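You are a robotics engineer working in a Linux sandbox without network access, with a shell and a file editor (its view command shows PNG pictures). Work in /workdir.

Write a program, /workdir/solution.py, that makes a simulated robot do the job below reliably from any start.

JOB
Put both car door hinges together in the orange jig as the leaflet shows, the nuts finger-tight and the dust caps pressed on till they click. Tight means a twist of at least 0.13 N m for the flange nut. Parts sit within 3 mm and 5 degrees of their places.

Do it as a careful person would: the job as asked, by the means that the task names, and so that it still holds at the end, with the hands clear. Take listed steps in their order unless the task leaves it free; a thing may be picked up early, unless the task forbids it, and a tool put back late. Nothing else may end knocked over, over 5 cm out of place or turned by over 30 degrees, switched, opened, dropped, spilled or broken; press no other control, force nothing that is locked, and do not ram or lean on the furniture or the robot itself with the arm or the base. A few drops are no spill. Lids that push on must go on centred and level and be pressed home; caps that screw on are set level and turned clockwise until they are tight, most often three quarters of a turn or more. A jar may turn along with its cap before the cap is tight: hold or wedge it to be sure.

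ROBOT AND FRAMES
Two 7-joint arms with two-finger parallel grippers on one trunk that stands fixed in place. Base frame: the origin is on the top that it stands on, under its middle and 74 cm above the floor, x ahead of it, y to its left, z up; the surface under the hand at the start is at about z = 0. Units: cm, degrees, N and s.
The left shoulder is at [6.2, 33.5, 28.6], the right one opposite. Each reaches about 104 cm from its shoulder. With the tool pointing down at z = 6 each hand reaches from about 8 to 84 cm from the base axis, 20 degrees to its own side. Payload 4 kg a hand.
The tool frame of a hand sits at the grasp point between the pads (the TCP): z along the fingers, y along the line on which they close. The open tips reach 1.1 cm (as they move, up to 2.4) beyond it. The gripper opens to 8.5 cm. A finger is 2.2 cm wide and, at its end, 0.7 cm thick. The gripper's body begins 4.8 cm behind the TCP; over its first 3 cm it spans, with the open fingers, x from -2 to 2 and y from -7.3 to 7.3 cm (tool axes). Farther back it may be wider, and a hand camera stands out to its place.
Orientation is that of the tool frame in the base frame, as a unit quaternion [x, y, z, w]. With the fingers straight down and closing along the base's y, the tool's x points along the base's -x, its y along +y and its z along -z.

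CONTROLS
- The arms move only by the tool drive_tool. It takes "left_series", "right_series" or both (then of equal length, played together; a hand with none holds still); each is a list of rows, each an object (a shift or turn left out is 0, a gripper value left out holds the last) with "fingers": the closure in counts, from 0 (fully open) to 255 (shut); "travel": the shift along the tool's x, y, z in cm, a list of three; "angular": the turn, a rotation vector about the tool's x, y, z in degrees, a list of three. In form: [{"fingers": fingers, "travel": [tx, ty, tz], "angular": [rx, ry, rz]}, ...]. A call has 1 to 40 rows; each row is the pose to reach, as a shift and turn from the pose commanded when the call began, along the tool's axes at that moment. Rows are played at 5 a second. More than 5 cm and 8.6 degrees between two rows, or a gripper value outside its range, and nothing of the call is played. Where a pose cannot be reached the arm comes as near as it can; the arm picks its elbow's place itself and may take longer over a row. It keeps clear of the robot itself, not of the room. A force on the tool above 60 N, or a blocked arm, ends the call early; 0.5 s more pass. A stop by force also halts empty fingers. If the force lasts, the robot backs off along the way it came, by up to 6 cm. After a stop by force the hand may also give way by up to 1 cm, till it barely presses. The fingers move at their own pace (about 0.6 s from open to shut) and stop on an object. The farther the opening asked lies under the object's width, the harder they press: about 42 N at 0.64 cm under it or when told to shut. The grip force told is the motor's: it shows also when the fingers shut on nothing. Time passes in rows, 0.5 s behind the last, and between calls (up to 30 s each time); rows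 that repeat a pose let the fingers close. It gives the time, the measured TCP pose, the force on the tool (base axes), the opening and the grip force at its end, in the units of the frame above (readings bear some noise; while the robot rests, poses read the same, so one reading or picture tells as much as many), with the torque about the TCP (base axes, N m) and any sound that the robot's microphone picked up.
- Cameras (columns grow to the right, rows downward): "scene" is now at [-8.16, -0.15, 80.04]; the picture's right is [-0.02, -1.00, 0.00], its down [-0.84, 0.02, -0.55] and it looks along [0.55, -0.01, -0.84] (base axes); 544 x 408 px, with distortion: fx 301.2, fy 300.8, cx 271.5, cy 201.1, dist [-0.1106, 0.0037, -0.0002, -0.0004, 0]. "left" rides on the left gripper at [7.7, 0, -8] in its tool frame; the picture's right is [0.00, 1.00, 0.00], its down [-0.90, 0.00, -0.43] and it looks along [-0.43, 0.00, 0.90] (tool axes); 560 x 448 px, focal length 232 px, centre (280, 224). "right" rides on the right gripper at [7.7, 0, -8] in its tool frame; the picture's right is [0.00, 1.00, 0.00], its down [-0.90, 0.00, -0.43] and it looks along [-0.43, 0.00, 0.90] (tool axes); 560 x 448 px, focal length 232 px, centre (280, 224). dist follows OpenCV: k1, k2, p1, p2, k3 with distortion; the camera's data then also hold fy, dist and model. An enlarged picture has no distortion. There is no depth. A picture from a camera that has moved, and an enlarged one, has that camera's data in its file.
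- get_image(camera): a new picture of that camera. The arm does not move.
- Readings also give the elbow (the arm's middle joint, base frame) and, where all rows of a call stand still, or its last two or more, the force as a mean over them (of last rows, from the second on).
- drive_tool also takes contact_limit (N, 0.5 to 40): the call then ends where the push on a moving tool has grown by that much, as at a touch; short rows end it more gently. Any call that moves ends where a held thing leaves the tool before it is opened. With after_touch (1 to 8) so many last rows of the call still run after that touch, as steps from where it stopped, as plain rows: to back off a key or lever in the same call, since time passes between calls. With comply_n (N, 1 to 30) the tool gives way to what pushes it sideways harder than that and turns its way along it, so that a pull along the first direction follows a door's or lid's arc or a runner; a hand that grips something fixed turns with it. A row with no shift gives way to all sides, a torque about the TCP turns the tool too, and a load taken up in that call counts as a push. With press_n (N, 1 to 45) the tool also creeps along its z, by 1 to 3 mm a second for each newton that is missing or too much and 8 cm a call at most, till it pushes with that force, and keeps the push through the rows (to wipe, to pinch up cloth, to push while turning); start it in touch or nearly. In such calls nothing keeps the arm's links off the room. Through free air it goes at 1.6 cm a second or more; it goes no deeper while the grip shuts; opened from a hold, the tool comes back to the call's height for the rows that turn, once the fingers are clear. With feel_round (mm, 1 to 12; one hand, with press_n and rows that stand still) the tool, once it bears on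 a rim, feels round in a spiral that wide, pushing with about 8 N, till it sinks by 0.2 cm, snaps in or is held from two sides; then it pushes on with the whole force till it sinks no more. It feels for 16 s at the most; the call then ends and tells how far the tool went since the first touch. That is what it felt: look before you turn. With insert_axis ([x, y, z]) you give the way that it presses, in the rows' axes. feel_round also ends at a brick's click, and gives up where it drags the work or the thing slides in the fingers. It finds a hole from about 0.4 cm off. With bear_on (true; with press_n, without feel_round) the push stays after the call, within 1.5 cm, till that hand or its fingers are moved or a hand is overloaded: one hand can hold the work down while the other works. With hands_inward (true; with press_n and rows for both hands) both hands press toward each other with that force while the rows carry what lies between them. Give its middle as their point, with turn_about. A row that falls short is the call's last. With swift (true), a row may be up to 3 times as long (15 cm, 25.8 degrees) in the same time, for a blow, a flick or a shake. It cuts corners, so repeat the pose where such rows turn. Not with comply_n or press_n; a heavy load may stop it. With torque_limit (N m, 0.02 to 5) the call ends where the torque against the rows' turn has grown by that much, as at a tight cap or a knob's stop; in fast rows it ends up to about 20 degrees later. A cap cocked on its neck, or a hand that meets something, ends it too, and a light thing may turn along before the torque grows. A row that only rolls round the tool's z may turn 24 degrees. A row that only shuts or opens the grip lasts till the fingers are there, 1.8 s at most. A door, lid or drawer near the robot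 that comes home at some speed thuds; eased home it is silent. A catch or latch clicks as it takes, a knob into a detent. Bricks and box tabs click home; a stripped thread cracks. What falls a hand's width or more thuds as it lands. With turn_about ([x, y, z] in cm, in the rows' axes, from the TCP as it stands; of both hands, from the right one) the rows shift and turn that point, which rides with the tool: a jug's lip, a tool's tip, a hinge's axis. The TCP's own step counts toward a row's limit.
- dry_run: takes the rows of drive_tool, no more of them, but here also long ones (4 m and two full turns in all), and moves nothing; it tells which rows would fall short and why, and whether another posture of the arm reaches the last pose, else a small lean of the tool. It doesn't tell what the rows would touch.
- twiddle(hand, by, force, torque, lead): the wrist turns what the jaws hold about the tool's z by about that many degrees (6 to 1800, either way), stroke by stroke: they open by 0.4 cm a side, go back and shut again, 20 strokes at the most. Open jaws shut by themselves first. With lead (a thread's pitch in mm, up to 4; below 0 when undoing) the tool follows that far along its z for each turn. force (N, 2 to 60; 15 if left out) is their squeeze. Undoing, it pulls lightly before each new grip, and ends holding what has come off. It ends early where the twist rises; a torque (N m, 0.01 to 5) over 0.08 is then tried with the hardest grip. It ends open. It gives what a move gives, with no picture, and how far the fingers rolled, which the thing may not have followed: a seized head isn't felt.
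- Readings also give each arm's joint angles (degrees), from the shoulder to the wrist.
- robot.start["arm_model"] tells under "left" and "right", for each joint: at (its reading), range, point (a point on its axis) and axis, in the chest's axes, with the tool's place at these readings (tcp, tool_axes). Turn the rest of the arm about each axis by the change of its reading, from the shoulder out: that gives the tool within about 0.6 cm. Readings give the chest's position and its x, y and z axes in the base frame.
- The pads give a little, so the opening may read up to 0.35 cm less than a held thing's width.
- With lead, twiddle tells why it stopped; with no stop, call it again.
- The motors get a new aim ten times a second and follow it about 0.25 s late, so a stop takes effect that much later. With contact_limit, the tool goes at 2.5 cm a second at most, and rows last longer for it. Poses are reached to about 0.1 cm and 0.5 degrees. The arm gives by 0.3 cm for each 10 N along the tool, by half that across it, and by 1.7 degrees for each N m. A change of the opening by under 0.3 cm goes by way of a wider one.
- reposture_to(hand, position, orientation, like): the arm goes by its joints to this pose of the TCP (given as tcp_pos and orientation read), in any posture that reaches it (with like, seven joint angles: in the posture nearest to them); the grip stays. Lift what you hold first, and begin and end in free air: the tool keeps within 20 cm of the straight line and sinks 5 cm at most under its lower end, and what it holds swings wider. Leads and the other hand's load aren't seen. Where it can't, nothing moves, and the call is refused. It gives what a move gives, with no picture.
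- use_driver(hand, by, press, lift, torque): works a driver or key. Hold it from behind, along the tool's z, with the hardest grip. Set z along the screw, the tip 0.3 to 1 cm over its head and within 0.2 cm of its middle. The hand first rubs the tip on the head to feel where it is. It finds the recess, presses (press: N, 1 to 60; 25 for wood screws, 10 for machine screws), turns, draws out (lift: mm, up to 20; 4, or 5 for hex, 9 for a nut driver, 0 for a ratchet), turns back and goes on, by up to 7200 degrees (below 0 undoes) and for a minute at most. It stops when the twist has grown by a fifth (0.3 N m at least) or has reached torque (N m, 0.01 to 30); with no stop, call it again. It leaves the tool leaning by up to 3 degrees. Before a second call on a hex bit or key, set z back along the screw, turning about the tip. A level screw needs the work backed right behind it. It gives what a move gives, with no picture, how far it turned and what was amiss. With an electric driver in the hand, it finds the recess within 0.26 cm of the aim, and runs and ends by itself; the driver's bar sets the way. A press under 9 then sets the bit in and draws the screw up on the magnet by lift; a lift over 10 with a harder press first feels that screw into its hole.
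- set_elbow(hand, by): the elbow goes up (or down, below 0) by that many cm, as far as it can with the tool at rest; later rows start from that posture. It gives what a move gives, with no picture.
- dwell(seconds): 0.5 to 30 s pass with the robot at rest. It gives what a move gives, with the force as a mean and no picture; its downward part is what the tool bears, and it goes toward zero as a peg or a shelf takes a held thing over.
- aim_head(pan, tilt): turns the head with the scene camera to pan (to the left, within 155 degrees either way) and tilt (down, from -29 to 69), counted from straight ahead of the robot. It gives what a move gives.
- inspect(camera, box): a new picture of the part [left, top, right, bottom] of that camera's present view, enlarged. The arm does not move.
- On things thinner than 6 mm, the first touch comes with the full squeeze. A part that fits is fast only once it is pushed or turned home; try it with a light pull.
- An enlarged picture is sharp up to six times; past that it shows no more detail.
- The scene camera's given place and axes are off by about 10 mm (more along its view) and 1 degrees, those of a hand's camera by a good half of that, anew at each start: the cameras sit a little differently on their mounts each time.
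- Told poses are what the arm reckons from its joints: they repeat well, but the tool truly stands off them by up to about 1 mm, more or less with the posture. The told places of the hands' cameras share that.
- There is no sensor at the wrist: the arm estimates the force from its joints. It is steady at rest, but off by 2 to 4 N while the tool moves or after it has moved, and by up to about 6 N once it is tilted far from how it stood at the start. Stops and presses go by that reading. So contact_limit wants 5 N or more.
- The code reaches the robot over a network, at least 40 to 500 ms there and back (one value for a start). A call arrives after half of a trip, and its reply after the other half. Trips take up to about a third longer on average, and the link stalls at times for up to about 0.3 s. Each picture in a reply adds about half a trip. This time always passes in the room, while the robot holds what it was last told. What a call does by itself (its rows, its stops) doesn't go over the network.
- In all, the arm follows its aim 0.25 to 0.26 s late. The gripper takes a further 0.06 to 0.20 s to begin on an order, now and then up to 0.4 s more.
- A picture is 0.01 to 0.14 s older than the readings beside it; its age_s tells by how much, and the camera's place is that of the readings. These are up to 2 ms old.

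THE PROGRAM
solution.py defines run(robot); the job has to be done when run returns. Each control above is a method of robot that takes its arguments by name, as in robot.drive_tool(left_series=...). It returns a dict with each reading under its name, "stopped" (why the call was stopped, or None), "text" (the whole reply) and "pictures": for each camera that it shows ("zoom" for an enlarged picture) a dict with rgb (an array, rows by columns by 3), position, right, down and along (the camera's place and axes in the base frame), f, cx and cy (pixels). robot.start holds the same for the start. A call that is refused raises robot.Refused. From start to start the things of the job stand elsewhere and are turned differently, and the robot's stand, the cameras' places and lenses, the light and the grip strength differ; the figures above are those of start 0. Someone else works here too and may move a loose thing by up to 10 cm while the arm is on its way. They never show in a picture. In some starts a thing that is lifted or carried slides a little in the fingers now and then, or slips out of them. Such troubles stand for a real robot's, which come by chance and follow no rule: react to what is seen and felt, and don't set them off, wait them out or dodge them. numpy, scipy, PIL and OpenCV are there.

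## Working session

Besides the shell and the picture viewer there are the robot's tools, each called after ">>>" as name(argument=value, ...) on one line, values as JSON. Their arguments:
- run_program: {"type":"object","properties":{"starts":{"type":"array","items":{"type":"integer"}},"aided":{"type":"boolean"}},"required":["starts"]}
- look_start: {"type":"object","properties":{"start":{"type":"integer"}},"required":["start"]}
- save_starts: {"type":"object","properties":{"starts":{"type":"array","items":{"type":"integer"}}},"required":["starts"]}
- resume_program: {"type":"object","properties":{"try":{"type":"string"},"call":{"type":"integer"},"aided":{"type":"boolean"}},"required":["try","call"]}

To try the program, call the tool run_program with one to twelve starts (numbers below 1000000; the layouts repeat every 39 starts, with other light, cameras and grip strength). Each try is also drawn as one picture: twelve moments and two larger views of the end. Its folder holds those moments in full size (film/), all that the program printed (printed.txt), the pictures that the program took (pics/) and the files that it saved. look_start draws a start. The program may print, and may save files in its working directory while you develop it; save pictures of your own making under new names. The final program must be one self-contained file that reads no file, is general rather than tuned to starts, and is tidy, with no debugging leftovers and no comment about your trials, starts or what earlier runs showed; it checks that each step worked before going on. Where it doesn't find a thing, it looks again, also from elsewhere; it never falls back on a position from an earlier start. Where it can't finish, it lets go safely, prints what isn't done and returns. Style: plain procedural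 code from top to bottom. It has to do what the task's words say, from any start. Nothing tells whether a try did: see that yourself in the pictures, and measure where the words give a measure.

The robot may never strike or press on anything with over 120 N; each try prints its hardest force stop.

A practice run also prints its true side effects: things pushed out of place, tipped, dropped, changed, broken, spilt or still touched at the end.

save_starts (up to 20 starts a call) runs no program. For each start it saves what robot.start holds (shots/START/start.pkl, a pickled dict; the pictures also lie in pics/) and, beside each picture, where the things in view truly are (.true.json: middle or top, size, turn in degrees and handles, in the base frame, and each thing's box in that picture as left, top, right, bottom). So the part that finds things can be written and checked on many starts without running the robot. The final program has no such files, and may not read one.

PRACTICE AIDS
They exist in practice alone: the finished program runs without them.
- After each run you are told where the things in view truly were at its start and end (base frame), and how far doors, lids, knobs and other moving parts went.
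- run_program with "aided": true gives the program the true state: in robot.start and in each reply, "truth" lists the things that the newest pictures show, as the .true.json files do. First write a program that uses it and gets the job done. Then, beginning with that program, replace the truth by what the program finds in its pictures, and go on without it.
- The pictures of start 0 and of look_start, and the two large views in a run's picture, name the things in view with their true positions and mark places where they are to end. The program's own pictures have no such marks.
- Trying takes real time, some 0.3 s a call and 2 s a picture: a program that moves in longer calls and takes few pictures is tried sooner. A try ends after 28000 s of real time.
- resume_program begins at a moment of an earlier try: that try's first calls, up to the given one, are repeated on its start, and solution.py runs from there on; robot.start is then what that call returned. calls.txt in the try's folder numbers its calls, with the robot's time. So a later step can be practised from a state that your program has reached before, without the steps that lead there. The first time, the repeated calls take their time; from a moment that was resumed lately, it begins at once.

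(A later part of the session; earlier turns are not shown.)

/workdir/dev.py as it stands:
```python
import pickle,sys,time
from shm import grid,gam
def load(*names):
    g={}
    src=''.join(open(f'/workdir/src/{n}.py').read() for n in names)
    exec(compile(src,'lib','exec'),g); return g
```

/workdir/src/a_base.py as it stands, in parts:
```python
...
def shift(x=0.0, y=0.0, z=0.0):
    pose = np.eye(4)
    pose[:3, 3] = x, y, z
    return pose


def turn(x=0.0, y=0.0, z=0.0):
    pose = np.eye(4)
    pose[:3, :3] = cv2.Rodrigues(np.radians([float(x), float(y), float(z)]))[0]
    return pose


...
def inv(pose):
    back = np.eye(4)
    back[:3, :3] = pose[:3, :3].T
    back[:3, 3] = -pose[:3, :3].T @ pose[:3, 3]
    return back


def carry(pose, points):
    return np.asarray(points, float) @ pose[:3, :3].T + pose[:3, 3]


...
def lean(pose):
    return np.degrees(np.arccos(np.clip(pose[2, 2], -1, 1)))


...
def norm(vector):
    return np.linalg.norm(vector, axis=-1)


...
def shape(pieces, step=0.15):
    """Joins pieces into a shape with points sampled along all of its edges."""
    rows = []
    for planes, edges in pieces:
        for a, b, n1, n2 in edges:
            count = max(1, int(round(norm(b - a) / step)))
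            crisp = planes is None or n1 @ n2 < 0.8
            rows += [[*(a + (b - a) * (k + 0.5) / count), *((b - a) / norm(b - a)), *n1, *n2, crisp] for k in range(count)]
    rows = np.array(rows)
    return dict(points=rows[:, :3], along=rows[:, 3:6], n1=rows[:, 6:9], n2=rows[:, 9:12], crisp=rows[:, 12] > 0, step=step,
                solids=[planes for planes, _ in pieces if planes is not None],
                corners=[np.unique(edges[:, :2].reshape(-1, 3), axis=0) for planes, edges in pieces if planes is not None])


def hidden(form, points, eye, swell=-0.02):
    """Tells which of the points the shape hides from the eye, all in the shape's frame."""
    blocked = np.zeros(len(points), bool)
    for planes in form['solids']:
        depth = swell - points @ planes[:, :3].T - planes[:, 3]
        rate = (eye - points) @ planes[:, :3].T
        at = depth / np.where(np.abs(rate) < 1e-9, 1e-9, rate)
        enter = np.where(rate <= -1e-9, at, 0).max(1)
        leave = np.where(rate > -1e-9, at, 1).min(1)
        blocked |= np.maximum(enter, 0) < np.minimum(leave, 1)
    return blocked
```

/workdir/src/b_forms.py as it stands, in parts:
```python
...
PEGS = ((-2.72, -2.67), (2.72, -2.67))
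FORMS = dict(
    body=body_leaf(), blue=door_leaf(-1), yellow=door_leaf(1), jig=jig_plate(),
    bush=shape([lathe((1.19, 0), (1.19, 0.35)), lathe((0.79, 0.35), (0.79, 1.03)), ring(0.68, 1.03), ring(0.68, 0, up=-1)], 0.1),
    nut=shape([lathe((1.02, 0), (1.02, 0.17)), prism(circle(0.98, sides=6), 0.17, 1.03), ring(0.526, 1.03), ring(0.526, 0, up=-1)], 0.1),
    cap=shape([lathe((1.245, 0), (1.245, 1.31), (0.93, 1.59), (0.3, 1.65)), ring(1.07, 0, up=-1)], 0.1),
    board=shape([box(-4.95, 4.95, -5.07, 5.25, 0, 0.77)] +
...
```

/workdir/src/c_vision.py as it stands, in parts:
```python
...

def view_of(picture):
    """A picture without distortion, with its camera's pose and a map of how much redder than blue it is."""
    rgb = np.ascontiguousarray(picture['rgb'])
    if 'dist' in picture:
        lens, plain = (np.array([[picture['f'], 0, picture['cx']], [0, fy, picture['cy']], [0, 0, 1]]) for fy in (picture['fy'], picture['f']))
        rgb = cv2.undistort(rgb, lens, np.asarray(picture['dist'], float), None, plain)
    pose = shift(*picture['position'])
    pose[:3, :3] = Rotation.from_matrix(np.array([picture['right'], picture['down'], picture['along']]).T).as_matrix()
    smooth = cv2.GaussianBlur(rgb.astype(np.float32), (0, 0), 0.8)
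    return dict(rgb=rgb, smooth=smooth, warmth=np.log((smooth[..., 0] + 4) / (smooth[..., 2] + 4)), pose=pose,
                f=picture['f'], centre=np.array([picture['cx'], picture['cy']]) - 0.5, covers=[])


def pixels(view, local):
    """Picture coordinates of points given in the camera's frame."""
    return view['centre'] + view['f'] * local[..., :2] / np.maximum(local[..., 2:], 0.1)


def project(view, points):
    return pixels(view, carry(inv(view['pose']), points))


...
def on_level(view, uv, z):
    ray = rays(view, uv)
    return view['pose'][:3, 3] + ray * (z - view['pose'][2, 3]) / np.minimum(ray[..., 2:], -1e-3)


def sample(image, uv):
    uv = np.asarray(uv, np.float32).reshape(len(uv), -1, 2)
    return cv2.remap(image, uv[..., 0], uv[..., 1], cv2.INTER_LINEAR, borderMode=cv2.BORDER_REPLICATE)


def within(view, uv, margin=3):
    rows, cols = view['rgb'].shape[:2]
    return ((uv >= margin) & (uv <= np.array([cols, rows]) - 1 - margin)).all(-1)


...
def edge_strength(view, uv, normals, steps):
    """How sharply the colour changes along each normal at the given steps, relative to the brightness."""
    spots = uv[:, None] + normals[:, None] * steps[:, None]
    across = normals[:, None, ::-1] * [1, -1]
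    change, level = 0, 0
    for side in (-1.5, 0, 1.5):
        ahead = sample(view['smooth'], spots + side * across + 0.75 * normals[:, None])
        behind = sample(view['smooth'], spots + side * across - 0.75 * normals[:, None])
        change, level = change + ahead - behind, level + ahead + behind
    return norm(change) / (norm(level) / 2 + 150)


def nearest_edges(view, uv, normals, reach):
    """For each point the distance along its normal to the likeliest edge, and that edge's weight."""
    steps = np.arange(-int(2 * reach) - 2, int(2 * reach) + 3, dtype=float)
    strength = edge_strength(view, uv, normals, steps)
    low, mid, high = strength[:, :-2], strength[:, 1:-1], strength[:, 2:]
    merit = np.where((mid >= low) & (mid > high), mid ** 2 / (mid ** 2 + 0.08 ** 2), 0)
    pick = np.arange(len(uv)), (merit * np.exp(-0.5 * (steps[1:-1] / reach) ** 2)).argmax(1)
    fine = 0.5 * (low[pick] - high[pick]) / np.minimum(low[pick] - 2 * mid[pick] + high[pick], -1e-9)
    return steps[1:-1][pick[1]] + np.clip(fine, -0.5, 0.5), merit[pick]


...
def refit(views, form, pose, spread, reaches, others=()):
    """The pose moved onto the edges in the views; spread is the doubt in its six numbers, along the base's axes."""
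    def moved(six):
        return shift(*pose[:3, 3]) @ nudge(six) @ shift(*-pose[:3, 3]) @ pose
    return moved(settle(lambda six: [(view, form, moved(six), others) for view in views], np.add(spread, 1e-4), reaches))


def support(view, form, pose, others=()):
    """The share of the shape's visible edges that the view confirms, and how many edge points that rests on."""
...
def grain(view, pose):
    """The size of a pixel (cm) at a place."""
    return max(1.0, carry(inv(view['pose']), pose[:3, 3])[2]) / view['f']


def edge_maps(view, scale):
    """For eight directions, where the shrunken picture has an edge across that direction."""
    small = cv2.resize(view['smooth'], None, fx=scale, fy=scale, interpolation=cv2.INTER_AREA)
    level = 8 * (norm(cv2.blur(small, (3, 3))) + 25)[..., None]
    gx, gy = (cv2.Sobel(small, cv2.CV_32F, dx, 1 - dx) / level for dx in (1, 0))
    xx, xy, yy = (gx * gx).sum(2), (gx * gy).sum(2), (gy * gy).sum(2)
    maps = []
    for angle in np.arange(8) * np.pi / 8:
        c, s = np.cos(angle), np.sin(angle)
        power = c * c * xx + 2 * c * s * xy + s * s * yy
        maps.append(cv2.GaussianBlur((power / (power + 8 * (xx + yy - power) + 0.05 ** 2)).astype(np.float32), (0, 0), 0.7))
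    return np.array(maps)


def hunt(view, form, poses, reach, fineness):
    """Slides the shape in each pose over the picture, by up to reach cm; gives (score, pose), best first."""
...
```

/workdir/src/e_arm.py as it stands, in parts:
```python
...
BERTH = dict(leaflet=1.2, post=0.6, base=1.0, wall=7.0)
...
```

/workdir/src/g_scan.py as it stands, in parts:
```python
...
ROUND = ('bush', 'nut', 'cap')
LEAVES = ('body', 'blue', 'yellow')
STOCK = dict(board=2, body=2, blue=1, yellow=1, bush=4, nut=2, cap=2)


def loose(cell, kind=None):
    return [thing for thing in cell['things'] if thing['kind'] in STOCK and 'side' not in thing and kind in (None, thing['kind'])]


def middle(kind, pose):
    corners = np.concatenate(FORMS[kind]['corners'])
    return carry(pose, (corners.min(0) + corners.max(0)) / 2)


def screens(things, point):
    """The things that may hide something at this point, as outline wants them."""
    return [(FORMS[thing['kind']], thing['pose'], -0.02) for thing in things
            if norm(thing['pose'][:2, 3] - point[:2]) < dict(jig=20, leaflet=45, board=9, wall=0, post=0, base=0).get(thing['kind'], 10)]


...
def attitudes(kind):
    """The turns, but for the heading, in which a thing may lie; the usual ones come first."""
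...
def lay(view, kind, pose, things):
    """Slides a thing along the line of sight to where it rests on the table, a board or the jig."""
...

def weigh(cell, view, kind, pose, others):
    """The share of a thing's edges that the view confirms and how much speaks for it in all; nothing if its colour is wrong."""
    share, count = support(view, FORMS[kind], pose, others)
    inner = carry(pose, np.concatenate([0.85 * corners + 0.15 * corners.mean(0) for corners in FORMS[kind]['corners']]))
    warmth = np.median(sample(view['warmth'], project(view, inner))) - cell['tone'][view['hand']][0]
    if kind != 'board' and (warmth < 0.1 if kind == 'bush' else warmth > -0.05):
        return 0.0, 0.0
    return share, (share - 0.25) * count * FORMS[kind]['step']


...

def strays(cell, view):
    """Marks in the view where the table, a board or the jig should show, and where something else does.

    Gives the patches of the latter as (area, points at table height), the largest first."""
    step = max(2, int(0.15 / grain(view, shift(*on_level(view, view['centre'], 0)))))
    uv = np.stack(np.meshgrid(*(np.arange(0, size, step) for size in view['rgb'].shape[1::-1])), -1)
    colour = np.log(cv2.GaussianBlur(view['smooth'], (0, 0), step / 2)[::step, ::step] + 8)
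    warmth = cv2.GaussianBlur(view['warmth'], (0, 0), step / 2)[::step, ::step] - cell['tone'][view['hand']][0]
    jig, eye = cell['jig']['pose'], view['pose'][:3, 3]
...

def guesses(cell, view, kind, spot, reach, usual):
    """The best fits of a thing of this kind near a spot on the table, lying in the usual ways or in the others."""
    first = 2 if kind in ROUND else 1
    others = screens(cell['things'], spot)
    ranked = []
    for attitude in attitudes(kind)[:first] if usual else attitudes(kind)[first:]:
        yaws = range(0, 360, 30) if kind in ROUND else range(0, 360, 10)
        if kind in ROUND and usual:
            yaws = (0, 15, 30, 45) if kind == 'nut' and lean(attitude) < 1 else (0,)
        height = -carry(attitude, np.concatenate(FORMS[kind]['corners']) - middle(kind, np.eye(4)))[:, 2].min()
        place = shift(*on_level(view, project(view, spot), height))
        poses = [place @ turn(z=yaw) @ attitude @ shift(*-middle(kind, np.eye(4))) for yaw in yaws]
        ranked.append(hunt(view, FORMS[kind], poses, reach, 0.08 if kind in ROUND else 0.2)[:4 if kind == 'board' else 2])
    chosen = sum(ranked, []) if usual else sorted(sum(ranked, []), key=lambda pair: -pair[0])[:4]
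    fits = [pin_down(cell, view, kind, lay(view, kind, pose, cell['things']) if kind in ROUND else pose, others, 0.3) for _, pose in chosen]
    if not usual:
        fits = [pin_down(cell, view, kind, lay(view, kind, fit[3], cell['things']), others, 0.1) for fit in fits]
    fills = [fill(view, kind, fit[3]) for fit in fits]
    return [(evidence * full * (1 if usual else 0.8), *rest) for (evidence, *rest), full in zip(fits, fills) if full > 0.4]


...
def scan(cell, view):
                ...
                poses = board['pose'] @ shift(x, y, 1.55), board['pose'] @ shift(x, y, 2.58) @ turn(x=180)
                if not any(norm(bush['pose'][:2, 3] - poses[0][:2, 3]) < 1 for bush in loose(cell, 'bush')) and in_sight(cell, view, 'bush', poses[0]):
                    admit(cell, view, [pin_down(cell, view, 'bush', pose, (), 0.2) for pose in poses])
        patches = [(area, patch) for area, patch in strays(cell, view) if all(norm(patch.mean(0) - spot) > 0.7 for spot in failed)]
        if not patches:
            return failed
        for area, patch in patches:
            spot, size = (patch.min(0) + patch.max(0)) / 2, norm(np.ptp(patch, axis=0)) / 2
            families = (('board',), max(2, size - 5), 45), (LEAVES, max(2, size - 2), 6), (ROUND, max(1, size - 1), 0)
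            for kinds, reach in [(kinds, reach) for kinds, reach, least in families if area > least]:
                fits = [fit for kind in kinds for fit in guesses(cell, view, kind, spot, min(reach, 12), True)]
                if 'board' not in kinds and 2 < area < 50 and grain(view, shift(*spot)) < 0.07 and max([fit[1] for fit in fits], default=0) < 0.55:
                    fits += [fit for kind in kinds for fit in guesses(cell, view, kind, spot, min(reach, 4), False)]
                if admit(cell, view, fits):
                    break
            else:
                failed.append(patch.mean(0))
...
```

View /tmp/m.png

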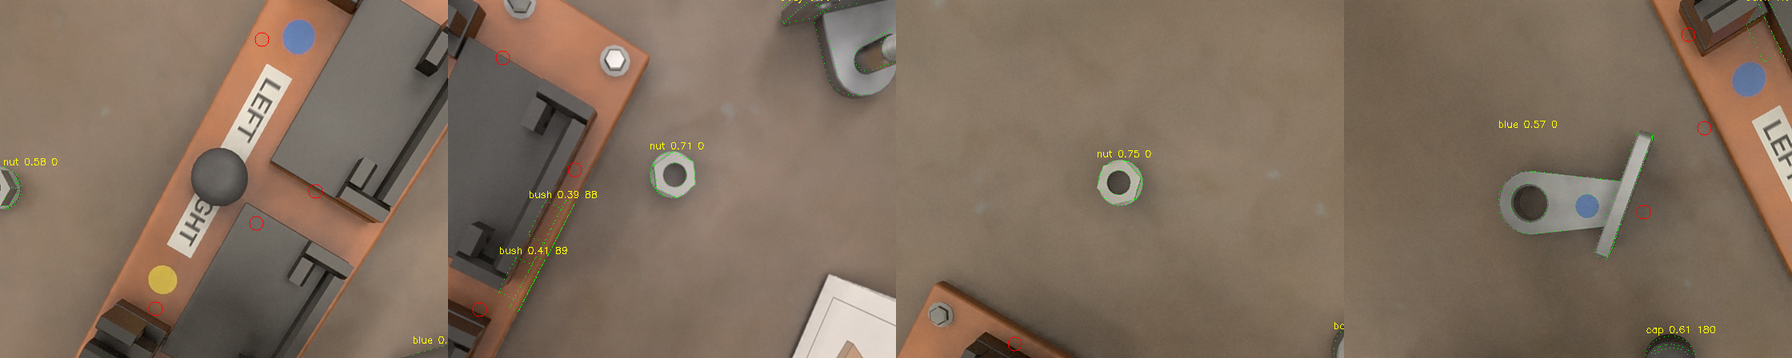

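```bash
cd /workdir && export OMP_NUM_THREADS=1 OPENBLAS_NUM_THREADS=1 && python3 - <<'E'
p='/workdir/src/a_base.py'; s=open(p).read()
a=s.index("    rows = np.array(rows)\n")
s=s[:a]+'''    rows = np.array(rows)
    corners = [np.unique(edges[:, :2].reshape(-1, 3), axis=0) for planes, edges in pieces if planes is not None]
    return dict(points=rows[:, :3], along=rows[:, 3:6], n1=rows[:, 6:9], n2=rows[:, 9:12], crisp=rows[:, 12] > 0, step=step,
                solids=[planes for planes, _ in pieces if planes is not None], corners=corners, hull=np.concatenate(corners),
                balls=np.array([[*points.mean(0), norm(points - points.mean(0)).max()] for points in corners]))


def hidden(form, points, eye, swell=-0.02):
    """Tells which of the points the shape hides from the eye, all in the shape's frame."""
    blocked = np.zeros(len(points), bool)
    sights, centres = points - eye, form['balls'][:, :3] - eye
    along = np.clip(sights @ centres.T / norm(sights)[:, None], 0, norm(sights)[:, None])
    passed = norm(centres) ** 2 - 2 * along * (sights @ centres.T) / norm(sights)[:, None] + along ** 2
    for k in np.flatnonzero((passed < (form['balls'][:, 3] + 2 * abs(swell)) ** 2).any(0)):
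        planes = form['solids'][k]
        depth = swell - planes[:, :3] @ points.T - planes[:, 3:]
        rate = -planes[:, :3] @ sights.T
        at = depth / np.where(np.abs(rate) < 1e-9, 1e-9, rate)
        enter = np.where(rate <= -1e-9, at, 0).max(0)
        leave = np.where(rate > -1e-9, at, 1).min(0)
        blocked |= np.maximum(enter, 0) < np.minimum(leave, 1)
    return blocked
'''
open(p,'w').write(s)
p='/workdir/src/g_scan.py'; s=open(p).read()
s=s.replace("np.concatenate(FORMS[kind]['corners'])","FORMS[kind]['hull']")
a=s.index("def strays"); b=s.index("def guesses")
s=s[:a]+'''def trim_solid(corners, heights):
    """The corners of the part of a convex solid where the heights of its corners are positive."""
    keep = heights > 0
    shares = (heights[keep, None] / (heights[keep, None] - heights[~keep]))[..., None]
    return np.r_[corners[keep], (corners[keep, None] * (1 - shares) + corners[~keep] * shares).reshape(-1, 3)]


def silhouettes(view, step, shapes, level):
    """Where in the picture, thinned by step, the parts above this level of some (shape, pose, margin in cm) show."""
    mask = np.zeros(view['warmth'][::step, ::step].shape, np.uint8)
    for form, pose, margin in shapes:
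        for corners in form['corners']:
            corners = carry(pose, corners)
            local = carry(inv(view['pose']), trim_solid(corners, corners[:, 2] - level))
            local = trim_solid(local, local[:, 2] - 1)
            if len(local):
                rim = cv2.convexHull(np.round(pixels(view, local) / step).astype(np.int32))
                cv2.fillConvexPoly(mask, rim, 1)
                cv2.polylines(mask, [rim], True, 1, int(np.clip(2 * margin * view['f'] / local[:, 2].max() / step, 1, 99)))
    return mask > 0


def strays(cell, view):
    """Marks in the view where the table, a board or the jig should show, and where something else does.

    Gives the patches of the latter as (area, points at table height), the largest first."""
    step = max(2, int(0.15 / grain(view, shift(*on_level(view, view['centre'], 0)))))
    uv = np.stack(np.meshgrid(*(np.arange(0, size, step) for size in view['rgb'].shape[1::-1])), -1)
    colour = np.log(cv2.GaussianBlur(view['rgb'].astype(np.float32), (0, 0), step * 0.6)[::step, ::step] + 4)
    jig = cell['jig']['pose']
    surfaces = [(jig, 0, cell['table'] + [[2], [-2]], None), (jig, 1.03, [(-11.8, -1.7), (11.8, 7.5)], 9)]
    surfaces += [(jig, 2.22, [(x - 3.7, 1.85), (x + 3.7, 4.8)], 0.35) for x in (-4.96, 4.96)]
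    surfaces += [(board['pose'], 0.78, [(-4.7, -4.8), (4.7, 5.0)], 0.3) for board in loose(cell, 'board')]
    blinds = [(FORMS[thing['kind']], thing['pose'], 1.5 if thing['kind'] in BERTH else 0.25) for thing in cell['things'] if thing['kind'] != 'wall']
    blinds += [(form, pose, swell + 0.25) for form, pose, swell in view['covers']]
    bare, odd = np.zeros((2, *colour.shape[:2]), bool)
    for frame, level, (low, high), shading in surfaces:
        points = on_level(view, uv, level)
        local = carry(inv(frame), points)[..., :2]
        free = ((local > low) & (local < high)).all(-1) & (norm(points - view['pose'][:3, 3]) < 75)
        if level == 1.03:
            free &= (np.abs(local) > (4.8, 0.8)).any(-1) & (norm(np.abs(local) - (6.157, 0)) > 0.9)
        if free.any():
            free &= ~silhouettes(view, step, blinds, level)
        if shading is None:
            odd |= free & (np.abs(colour[..., 0] - colour[..., 2] - cell['tone'][view['hand']][0] - 0.05) > 0.17)
        elif free.any():
            change = colour - np.median(colour[free], axis=0)
            odd |= free & ((np.ptp(change, axis=-1) > 0.3) | (np.abs(change[..., 1]) > shading))
        bare |= free
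    view['marks'] = step, bare, odd
    labels, count = ndimage.label(ndimage.binary_closing(ndimage.binary_opening(odd, np.ones((2, 2))), iterations=2))
    patches = [on_level(view, uv[labels == k + 1], 0) for k in range(count)]
    areas = [len(patch) * (step * grain(view, shift(*patch.mean(0)))) ** 2 for patch in patches]
    return sorted([(area, patch) for area, patch in zip(areas, patches) if area > 0.35], key=lambda pair: -pair[0])


def fill(view, kind, pose):
    """How much of a thing's silhouette is marked as odd, less how much of its close surroundings is."""
    step, bare, odd = view['marks']
    inner = silhouettes(view, step, [(FORMS[kind], pose, 0)], -1)
    away = ndimage.distance_transform_edt(~inner) * step * grain(view, pose)
    inside, around = bare & inner, bare & (away > 0.25) & (away < 0.7)
    return (odd & inside).sum() / max(inside.sum(), 0.25 * inner.sum(), 1) - (odd & around).sum() / max(around.sum(), 1)


'''+s[b:]
s=s.replace("(ROUND, max(1, size - 1), 0)","(ROUND, max(1.6, size - 1), 0)")
open(p,'w').write(s)
p='/workdir/src/c_vision.py'; s=open(p).read()
s=s.replace("""    return dict(rgb=rgb, smooth=smooth, warmth""","""    return dict(rgb=rgb, smooth=smooth, vivid=VIV * smooth - (VIV - 1) * smooth.mean(2, keepdims=True), warmth""")
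s=s.replace("ahead = sample(view['smooth']","ahead = sample(view['vivid']").replace("behind = sample(view['smooth']","behind = sample(view['vivid']").replace("cv2.resize(view['smooth'], None","cv2.resize(view['vivid'], None")
s=s.replace("def view_of","import os; VIV=float(os.environ.get('VIV',1))\ndef view_of")
open(p,'w').write(s)
E
(VIV=1 python3 t_scan.py c 40 67 26 > /tmp/o1 & VIV=2.5 python3 t_scan.py c 40 67 26 > /tmp/o2; wait; cat /tmp/o1 /tmp/o2)
```

```text
40 SURVEY body 0.66 0.4; blue 0.66 0.8; bush 0.71 1.8; bush 0.85 1.0; body 0.62 2.1; yellow 0.76 1.3; bush 0.68 0.7; bush 0.76 1.2; nut 0.62 0.4; BAD cap 0.66 e[-0.03 -0.12  0.04] y0 t180/0; BAD nut 0.58 e[-0.02 -0.11  0.01] y5 t0/0; cap 0.88 1.9; board 0.74 2.0; board 0.90 1.3
40 body 0.66 0.7; blue 0.64 1.6; bush 0.77 1.8; bush 0.70 1.1; body 0.72 1.9; yellow 0.61 1.8; bush 0.78 1.9; bush 0.59 1.0; nut 0.76 0.9; cap 0.86 1.4; nut 0.73 1.4; cap 0.77 2.1; board 0.87 1.4; board 0.95 1.1 [1.3, 1.6, 1.1, 0.9, 0.6, 0.7, 0.4, 0.1, 0.4, 0.6, 0.7, 0.3, 0.1, 0.3, 0.3, 0.2]
67 SURVEY body 0.61 0.9; blue 0.59 1.1; bush 0.53 0.1; bush 0.68 1.6; body 0.59 0.1; yellow 0.62 0.8; bush 0.62 0.4; BAD bush 0.59 e[-0.08  0.12  0.07] y0 t0/180; BAD nut 0.46 e[-0.32 -0.19 -0.48] y18 t0/47; BAD cap 0.58 e[0.03 0.09 0.03] y0 t180/0; BAD nut 0.52 e[-0.17 -0.42  0.02] y-5 t0/0; BAD cap 0.60 e[-0.02  0.06  0.02] y0 t180/0; board 0.57 1.0; board 0.66 0.0
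67 body 0.50 0.6; blue 0.49 0.7; bush 0.61 0.8; bush 0.65 0.3; body 0.63 1.2; yellow 0.67 1.1; bush 0.64 0.8; bush 0.68 0.8; MISS nut[24.6, 12.9, 1.0]; cap 0.60 1.0; nut 0.56 0.8; cap 0.66 0.6; board 0.78 1.2; board 0.74 0.9 [1.1, 0.6, 1.7, 1.0, 0.8, 0.8, 0.4, 1.1, 0.1, 1.2, 0.4, 0.3, 0.2, 0.3, 0.3, 0.8]
26 SURVEY body 0.54 2.1; blue 0.58 1.3; bush 0.61 0.9; bush 0.65 1.1; BAD body 0.66 e[-0.03  0.31  0.01] y-1 t0/0; yellow 0.71 1.9; bush 0.67 2.2; nut 0.54 0.7; BAD cap 0.59 e[ 0.03  0.05 -0.01] y0 t180/0; BAD nut 0.63 e[0.06 0.15 0.02] y7 t0/0; BAD cap 0.67 e[-0.17  0.32 -0.47] y0 t0/33; board 0.83 1.7; board 0.72 1.4; BAD bush 0.68 e[-0.01  0.26  0.07] y0 t180/180
26 body 0.62 2.5; blue 0.50 2.3; bush 0.64 2.2; BAD bush 0.62 e[-0.24  0.16  0.07] y0 t180/180; body 0.49 1.5; yellow 0.58 1.9; bush 0.63 1.6; BAD nut 0.65 e[-0.22  0.16  0.02] y-0 t0/0; cap 0.83 1.7; nut 0.71 1.8; cap 0.74 2.2; board 0.83 2.1; board 0.85 0.6; bush 0.63 2.0 [1.4, 1.4, 1.8, 1.3, 0.7, 0.6, 0.5, 0.2, 1.4, 1.6, 0.6, 0.5, 0.4, 1.7, 1.8, 0.3]
40 SURVEY body 0.67 0.4; blue 0.66 0.7; BAD bush 0.71 e[ 0.09 -0.23  0.07] y0 t180/0; bush 0.79 1.0; body 0.63 2.1; yellow 0.78 1.3; bush 0.62 1.0; bush 0.77 1.3; nut 0.65 0.4; cap 0.75 1.0; BAD nut 0.62 e[ 0.01 -0.1   0.02] y4 t0/0; cap 0.89 1.9; board 0.70 1.9; board 0.91 1.3
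40 body 0.67 0.7; blue 0.64 1.7; bush 0.73 1.8; bush 0.65 1.1; body 0.73 1.9; yellow 0.63 1.8; bush 0.71 1.9; bush 0.58 1.4; nut 0.77 1.0; cap 0.85 1.4; nut 0.73 1.4; cap 0.78 2.1; board 0.87 1.4; board 0.95 1.1 [1.2, 1.4, 1.4, 1.2, 0.8, 0.9, 0.5, 0.1, 0.4, 0.6, 0.7, 0.4, 0.1, 0.3, 0.3, 0.2]
67 SURVEY body 0.61 0.9; blue 0.59 1.1; bush 0.48 0.8; BAD bush 0.50 e[-0.13  0.04  0.07] y0 t0/180; body 0.60 0.1; yellow 0.64 0.8; BAD bush 0.66 e[-0.02  0.03  0.07] y0 t180/0; bush 0.74 1.2; BAD nut 0.48 e[-0.28 -0.18 -0.48] y20 t0/47; BAD cap 0.60 e[0.02 0.08 0.03] y0 t180/0; BAD nut 0.50 e[-0.04  0.06  0.01] y10 t0/0; BAD cap 0.61 e[0.   0.06 0.02] y0 t180/0; board 0.54 1.5; board 0.67 1.3
67 body 0.51 0.6; blue 0.49 0.7; bush 0.54 1.0; bush 0.57 0.4; body 0.64 1.3; yellow 0.69 1.0; bush 0.58 0.8; bush 0.61 1.1; BAD nut 0.40 e[-0.12  0.    0.05] y9 t46/47; cap 0.64 0.9; nut 0.57 0.8; cap 0.70 0.6; board 0.76 1.2; board 0.74 0.9 [1.1, 0.6, 1.8, 1.0, 0.9, 1.0, 0.6, 1.1, 0.1, 1.2, 0.4, 0.3, 0.2, 0.3, 0.3, 0.8]
26 SURVEY body 0.57 2.2; blue 0.58 1.4; BAD bush 0.66 e[-0.06  0.09  0.07] y0 t180/0; bush 0.73 1.2; BAD body 0.67 e[-0.03  0.31  0.01] y-1 t0/0; yellow 0.72 1.9; bush 0.57 2.2; nut 0.57 0.8; BAD cap 0.58 e[-0.04  0.02 -0.  ] y0 t180/0; BAD nut 0.63 e[0.06 0.14 0.02] y7 t0/0; BAD cap 0.69 e[-0.16  0.32 -0.47] y0 t0/33; board 0.84 1.7; board 0.72 1.3; BAD bush 0.54 e[-0.28  0.14  0.07] y0 t0/180
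26 body 0.62 2.5; blue 0.51 2.3; bush 0.61 2.4; BAD bush 0.61 e[-0.24  0.17  0.07] y0 t180/180; body 0.51 1.5; yellow 0.60 1.9; bush 0.61 1.7; BAD nut 0.65 e[-0.22  0.16  0.02] y-0 t0/0; cap 0.83 1.7; nut 0.71 1.8; cap 0.74 2.2; board 0.83 2.1; board 0.85 0.6; bush 0.61 2.0 [1.3, 1.1, 1.3, 1.1, 0.7, 0.6, 0.5, 0.1, 1.4, 1.5, 0.4, 0.4, 0.3, 1.4, 1.6, 0.3]
```

```bash
cd /workdir && export OMP_NUM_THREADS=1 OPENBLAS_NUM_THREADS=1 && python3 - <<'E'
p='/workdir/src/c_vision.py'; s=open(p).read()
s=s.replace("vivid=VIV * smooth - (VIV - 1) * smooth.mean(2, keepdims=True), ","").replace("'vivid'","'smooth'").replace("import os; VIV=float(os.environ.get('VIV',1))\n","")
s=s.replace("""    merit = np.where((mid >= low) & (mid > high), mid ** 2 / (mid ** 2 + 0.08 ** 2), 0)
""","""    faint = np.clip(0.5 * np.median(mid.max(1)), 0.03, 0.08)
    merit = np.where((mid >= low) & (mid > high), mid ** 2 / (mid ** 2 + faint ** 2), 0)
""")
open(p,'w').write(s)
p='/workdir/src/g_scan.py'; s=open(p).read()
a=s.index("def weigh"); b=s.index("def trim_solid")
s=s[:a]+s[b:]
a=s.index("def guesses")
s=s[:a]+'''def candidate(cell, view, kind, pose, doubt, odds=1.0):
    """Fits a resting thing that may be doubt cm off; gives it with the evidence for it, which is 0 if it is not there."""
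    form, fine, others = FORMS[kind], grain(view, pose), screens(cell['things'], pose[:3, 3])
    rock = 0 if min(lean(pose), 180 - lean(pose)) < 1 else 8
    spread = doubt, doubt, 0, rock, rock, dict(nut=10, bush=0, cap=0).get(kind, 5) + rock
    pose = refit([view], form, pose, spread, np.geomspace(max(doubt / 2, fine), 0.7 * fine, 3), others)
    if rock:
        pose = refit([view], form, lay(view, kind, pose, cell['things']), np.divide(spread, 3), (fine, 0.7 * fine), others)
    share, count = support(view, form, pose, others)
    full = fill(view, kind, pose)
    inner = carry(pose, np.concatenate([0.85 * corners + 0.15 * corners.mean(0) for corners in form['corners']]))
    warmth = np.median(sample(view['warmth'], project(view, inner))) - cell['tone'][view['hand']][0]
    there = share > 0.36 and full > 0.35 and (kind == 'board' or (warmth > 0.1 if kind == 'bush' else warmth < -0.05))
    return dict(kind=kind, pose=pose, share=share, evidence=there * odds * full * (share - 0.25) * count * form['step'])


def candidates(cell, view, kind, spot, reach, usual):
    """The best fits of a thing of this kind near a spot on the table, lying in the usual ways or in the others."""
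    first = 2 if kind in ROUND and grain(view, shift(*spot)) < SHARP else 1
    ranked = []
    for attitude in attitudes(kind)[:first] if usual else attitudes(kind)[first:]:
        yaws = range(0, 360, 30) if kind in ROUND else range(0, 360, 10)
        if kind in ROUND and usual:
            yaws = (0, 15, 30, 45) if kind == 'nut' and lean(attitude) < 1 else (0,)
        centred = attitude @ shift(*-middle(kind, np.eye(4)))
        place = shift(*on_level(view, project(view, spot), -carry(centred, FORMS[kind]['hull'])[:, 2].min()))
        spins = (0, 20, 40) if kind == 'nut' and not usual else (0,)
        poses = [place @ turn(z=yaw) @ centred @ turn(z=spin) for yaw in yaws for spin in spins]
        ranked += hunt(view, FORMS[kind], poses, reach, 0.08 if kind in ROUND else 0.2)[:4 if kind == 'board' else 2]
    return [candidate(cell, view, kind, pose if kind == 'board' else lay(view, kind, pose, cell['things']), 0.3,
                      0.75 if not usual else 1 if lean(pose) < 1 else 0.9)
            for _, pose in sorted(ranked, key=lambda pair: -pair[0])[:5]]


def in_sight(cell, view, kind, pose):
    """Whether the view shows most of a thing at this pose."""
    corners = carry(pose, np.concatenate([corners[::max(1, len(corners) // 8)] for corners in FORMS[kind]['corners']]))
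    seen = within(view, project(view, corners))
    tall = [(FORMS[thing['kind']], thing['pose'], 0.5) for thing in cell['things'] if thing['kind'] == 'leaflet' or 'side' in thing]
    for form, place, swell in view['covers'] + tall:
        seen &= ~hidden(form, carry(inv(place), corners), carry(inv(place), view['pose'][:3, 3]), swell)
    return seen.mean() > 0.8


def admit(cell, view, fits):
    """Adds the best of the fits to the known things, unless it would take another thing's place."""
    fits = [fit for fit in fits if fit['evidence'] > 0 and in_sight(cell, view, fit['kind'], fit['pose']) and not any(
        norm(middle(fit['kind'], fit['pose']) - middle(thing['kind'], thing['pose'])) < 1.7
        for thing in cell['things'] if thing['kind'] in ROUND + LEAVES)]
    cell['things'] += sorted(fits, key=lambda fit: fit['evidence'])[-1:]
    return bool(fits)


def without(things, *gone):
    return [thing for thing in things if not any(thing is other for other in gone)]


def scan(cell, view):
    """Brings the known things up to date with a view; gives the middles of the patches that it cannot explain."""
    stale = [thing for thing in loose(cell) if in_sight(cell, view, thing['kind'], thing['pose'])]
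    cell['things'] = without(cell['things'], *stale)
    strays(cell, view)
    for thing in stale:
        if thing['kind'] not in ROUND:
            fit = candidate(cell, view, thing['kind'], thing['pose'], 0.4)
            admit(cell, view, [fit] if fit['share'] > 0.48 else [])
    unexplained = []
    while True:
        patches = strays(cell, view)
        pegs = [board['pose'] @ shift(x, y, 2.065) @ turn(x=over) for board in loose(cell, 'board') for (x, y), over in zip(PEGS, (0, 180))]
        found = False
        for peg in pegs:
            if all(norm(bush['pose'][:2, 3] - peg[:2, 3]) > 1 for bush in loose(cell, 'bush')) and in_sight(cell, view, 'bush', peg):
                ways = ((0, 1), (180, 0.7 * (grain(view, peg) < SHARP)))
                found |= admit(cell, view, [candidate(cell, view, 'bush', peg @ turn(x=over) @ shift(z=-0.515), 0.2, odds) for over, odds in ways])
        for area, patch in [] if found else patches:
            if all(norm(patch.mean(0) - spot) > 0.7 for spot, _ in unexplained):
                if explain(cell, view, area, patch):
                    break
                unexplained.append((patch.mean(0), area))
        else:
            if not found:
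                return [spot for spot, area in unexplained if area > 1.5]


def explain(cell, view, area, patch):
    """Tries the kinds of things on a patch, the large ones first, and tells whether one was found."""
    spot, size = (patch.min(0) + patch.max(0)) / 2, norm(np.ptp(patch, axis=0)) / 2
    for kinds, least, reach in ((('board',), 45, size - 5), (LEAVES, 6, size - 1), (ROUND, 0, size - 1)):
        if area > least:
            fits = [fit for kind in kinds for fit in candidates(cell, view, kind, spot, np.clip(reach, 1.7, 12), True)]
            sure = any(fit['evidence'] > 0 and fit['share'] > (0.68 if kinds is ROUND else 0.5) for fit in fits)
            if not sure and 1.5 < area < 50 and grain(view, shift(*spot)) < SHARP:
                fits += [fit for kind in kinds if sum(thing['kind'] == kind for thing in cell['things']) < STOCK[kind]
                         for fit in candidates(cell, view, kind, spot, np.clip(reach, 1.2, 4), False)]
            if admit(cell, view, fits):
                return True
    return False
'''
s=s.replace("STOCK = dict(board=2, body=2, blue=1, yellow=1, bush=4, nut=2, cap=2)\n","STOCK = dict(board=2, body=2, blue=1, yellow=1, bush=4, nut=2, cap=2)\nSHARP = 0.06\n")
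open(p,'w').write(s)
E
(python3 t_scan.py c 40 67 26 39 43 > /tmp/o1 & python3 t_scan.py c 45 49 60 75 > /tmp/o2; wait; cat /tmp/o1 /tmp/o2)
```

```text
40 SURVEY body 0.66 0.4; blue 0.66 0.8; MISS bush[31.0, 35.6, 2.0]; bush 0.85 1.0; body 0.62 2.1; yellow 0.76 1.3; bush 0.68 0.7; bush 0.76 1.2; nut 0.62 0.4; cap 0.81 1.2; BAD nut 0.58 e[-0.02 -0.11  0.01] y5 t0/0; cap 0.88 1.9; board 0.74 2.0; board 0.66 1.8; FALSE cap[39.4 -4.8 -0. ] 0.41
40 body 0.66 0.7; blue 0.64 1.6; bush 0.77 1.8; bush 0.70 1.1; body 0.72 1.9; yellow 0.61 1.8; bush 0.78 1.9; bush 0.60 1.0; nut 0.76 0.9; cap 0.86 1.4; nut 0.73 1.4; cap 0.77 2.1; board 0.63 1.4; board 0.63 1.1 [1.2, 1.8, 2.0, 1.7, 0.8, 1.1, 0.7, 0.3, 0.7, 1.0, 0.4, 0.7, 0.3, 1.1, 0.5, 0.4]
67 SURVEY body 0.61 0.9; blue 0.59 1.1; MISS bush[20.7, 35.7, 2.0]; bush 0.68 1.6; body 0.59 0.1; yellow 0.62 0.8; bush 0.62 0.4; MISS bush[33.1, -35.3, 2.0]; BAD nut 0.46 e[-0.32 -0.19 -0.48] y18 t0/47; cap 0.71 0.8; BAD nut 0.52 e[-0.17 -0.42  0.02] y-5 t0/0; cap 0.74 0.6; board 0.57 1.0; board 0.53 0.3
67 body 0.50 0.6; blue 0.49 0.7; bush 0.62 0.6; bush 0.64 0.3; body 0.63 1.2; yellow 0.67 1.1; bush 0.64 0.8; bush 0.68 0.8; BAD nut 0.50 e[-0.1  -0.01  0.08] y-5 t47/47; cap 0.67 1.0; nut 0.56 0.8; cap 0.77 0.6; board 0.54 1.2; board 0.42 0.8 [1.4, 0.9, 2.6, 1.6, 1.4, 1.4, 1.5, 1.3, 0.2, 1.4, 0.4, 0.4, 0.4, 1.0, 1.1, 1.2]
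26 SURVEY body 0.54 2.1; blue 0.58 1.3; MISS bush[27.2, 20.8, 2.0]; bush 0.66 1.1; body 0.70 1.6; yellow 0.71 1.9; MISS bush[19.9, -42.0, 2.0]; nut 0.54 0.7; cap 0.68 1.6; BAD nut 0.63 e[0.06 0.15 0.02] y7 t0/0; BAD cap 0.67 e[-0.17  0.32 -0.47] y0 t0/33; board 0.71 1.8; board 0.61 1.4; MISS bush[17.2, -46.7, 2.0]
26 body 0.62 2.5; blue 0.50 2.3; bush 0.64 2.2; BAD bush 0.62 e[-0.24  0.16  0.07] y0 t180/180; body 0.49 1.5; yellow 0.58 1.9; bush 0.62 1.4; BAD nut 0.65 e[-0.22  0.16  0.02] y-0 t0/0; cap 0.83 1.7; nut 0.71 1.8; cap 0.74 2.2; board 0.56 2.0; board 0.61 0.5; bush 0.63 1.9 [1.6, 1.9, 1.7, 1.7, 1.3, 0.8, 1.0, 0.3, 1.6, 1.8, 0.8, 0.6, 1.2, 1.1, 1.3, 0.4]
39 SURVEY body 0.73 0.8; blue 0.70 1.0; bush 0.62 1.3; bush 0.70 1.0; body 0.68 0.9; yellow 0.63 0.5; bush 0.65 0.6; bush 0.87 0.6; BAD nut 0.69 e[-0.08 -0.07  0.02] y-5 t0/0; cap 0.87 1.2; nut 0.71 0.8; cap 0.92 1.1; board 0.56 0.6; board 0.74 0.9
39 body 0.67 0.3; blue 0.65 0.8; bush 0.70 0.8; bush 0.88 0.1; body 0.62 0.3; yellow 0.60 0.4; bush 0.75 0.5; bush 0.93 0.6; nut 0.77 1.4; cap 0.90 1.4; nut 0.77 0.4; cap 0.82 1.1; board 0.62 0.4; board 0.58 1.0 [0.8, 2.8, 1.3, 1.4, 1.1, 0.7, 0.4, 0.3, 0.6, 0.8, 0.3, 0.4, 0.1, 0.3, 0.2, 0.2]
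43 SURVEY body 0.70 0.7; blue 0.72 0.7; bush 0.70 0.7; bush 0.84 0.3; body 0.70 0.5; yellow 0.65 0.2; bush 0.64 0.6; bush 0.76 1.1; nut 0.72 0.6; cap 0.71 0.5; MISS nut[6.9, -22.9, 0.5]; cap 0.77 1.1; board 0.64 0.8; board 0.72 0.3
43 body 0.69 0.7; blue 0.57 0.5; bush 0.76 0.5; bush 0.88 1.1; body 0.65 1.1; yellow 0.54 1.1; bush 0.72 0.7; bush 0.62 1.2; nut 0.75 0.2; cap 0.82 0.5; nut 0.64 1.1; cap 0.80 1.5; board 0.57 0.6; board 0.59 1.1 [1.2, 2.1, 1.7, 0.7, 2.4, 0.5, 1.7, 1.0, 0.6, 1.0, 0.6, 0.5, 0.8, 0.5, 0.8]
45 SURVEY body 0.64 2.0; blue 0.67 0.9; bush 0.70 1.3; bush 0.75 1.4; body 0.72 0.9; yellow 0.62 0.6; bush 0.74 1.6; bush 0.89 1.9; nut 0.68 1.4; cap 0.80 1.2; BAD nut 0.60 e[-0.09 -0.12  0.01] y-7 t0/0; cap 0.83 1.6; board 0.67 0.7; board 0.71 2.0
45 body 0.73 0.9; blue 0.51 0.6; bush 0.79 0.3; bush 0.91 0.2; body 0.69 0.3; yellow 0.62 1.2; bush 0.74 0.9; bush 0.77 1.6; nut 0.77 1.4; cap 0.84 0.9; nut 0.79 1.7; cap 0.74 1.4; board 0.67 0.2; board 0.62 0.8 [2.1, 1.3, 1.0, 1.0, 1.0, 0.6, 0.5, 0.4, 0.7, 0.5, 0.4, 2.1, 0.6, 0.4, 0.4, 0.3]
49 SURVEY body 0.65 1.7; blue 0.56 0.6; bush 0.61 1.2; bush 0.63 0.9; body 0.72 0.9; yellow 0.70 1.4; bush 0.68 1.5; bush 0.72 1.0; BAD nut 0.60 e[ 0.06 -0.08  0.01] y-5 t0/0; cap 0.81 0.8; nut 0.66 1.0; cap 0.79 0.6; board 0.58 1.2; board 0.65 0.7
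49 body 0.53 2.3; blue 0.58 1.1; bush 0.68 1.4; bush 0.78 1.8; body 0.68 1.7; yellow 0.60 2.1; bush 0.63 1.4; bush 0.87 1.6; nut 0.73 1.9; cap 0.74 1.1; nut 0.66 2.2; cap 0.61 1.8; board 0.54 1.3; board 0.55 1.1 [1.0, 2.0, 2.0, 1.2, 1.5, 1.3, 0.5, 0.2, 0.1, 0.4, 0.4, 0.4, 0.2, 0.3, 0.4, 0.3]
60 SURVEY body 0.64 1.0; blue 0.70 1.2; bush 0.66 1.2; bush 0.84 0.4; body 0.68 1.4; yellow 0.66 0.3; MISS bush[30.4, -28.3, 2.0]; bush 0.88 0.8; BAD nut 0.62 e[-0.06 -0.1  -0.01] y-6 t0/0; BAD cap 0.58 e[-0.08  0.04  0.03] y0 t0/180; nut 0.70 0.8; cap 0.77 0.7; board 0.65 1.4; board 0.67 0.8
60 body 0.61 0.8; blue 0.56 1.2; bush 0.70 0.8; bush 0.69 1.1; body 0.58 1.5; yellow 0.49 0.6; bush 0.73 0.3; bush 0.72 1.0; nut 0.57 2.0; cap 0.66 0.4; nut 0.70 0.9; cap 0.74 0.7; board 0.61 1.0; board 0.55 1.3 [1.1, 1.3, 1.3, 2.0, 1.1, 1.7, 0.2, 1.0, 1.1, 1.2, 0.9, 0.6, 0.5, 0.9, 0.7, 0.7]
75 SURVEY body 0.66 1.4; blue 0.58 1.6; MISS bush[23.9, 41.5, 2.0]; bush 0.72 1.6; body 0.56 1.9; yellow 0.67 1.6; bush 0.65 1.6; bush 0.67 2.1; BAD nut 0.53 e[-0.13  0.08  0.02] y-4 t0/180; cap 0.86 1.9; nut 0.70 1.9; cap 0.79 2.0; board 0.55 1.8; board 0.70 2.2
75 body 0.62 2.0; blue 0.52 1.5; BAD bush 0.75 e[0.1  0.24 0.07] y0 t0/0; bush 0.77 2.0; body 0.51 0.9; yellow 0.56 1.9; bush 0.77 0.6; bush 0.83 1.5; nut 0.92 2.4; cap 0.78 1.7; nut 0.71 1.2; cap 0.71 1.2; board 0.58 0.7; board 0.52 2.1 [1.6, 2.3, 2.1, 1.2, 0.9, 0.5, 0.6, 0.4, 0.2, 0.3, 0.8, 0.4, 0.2, 0.3, 0.4]
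```

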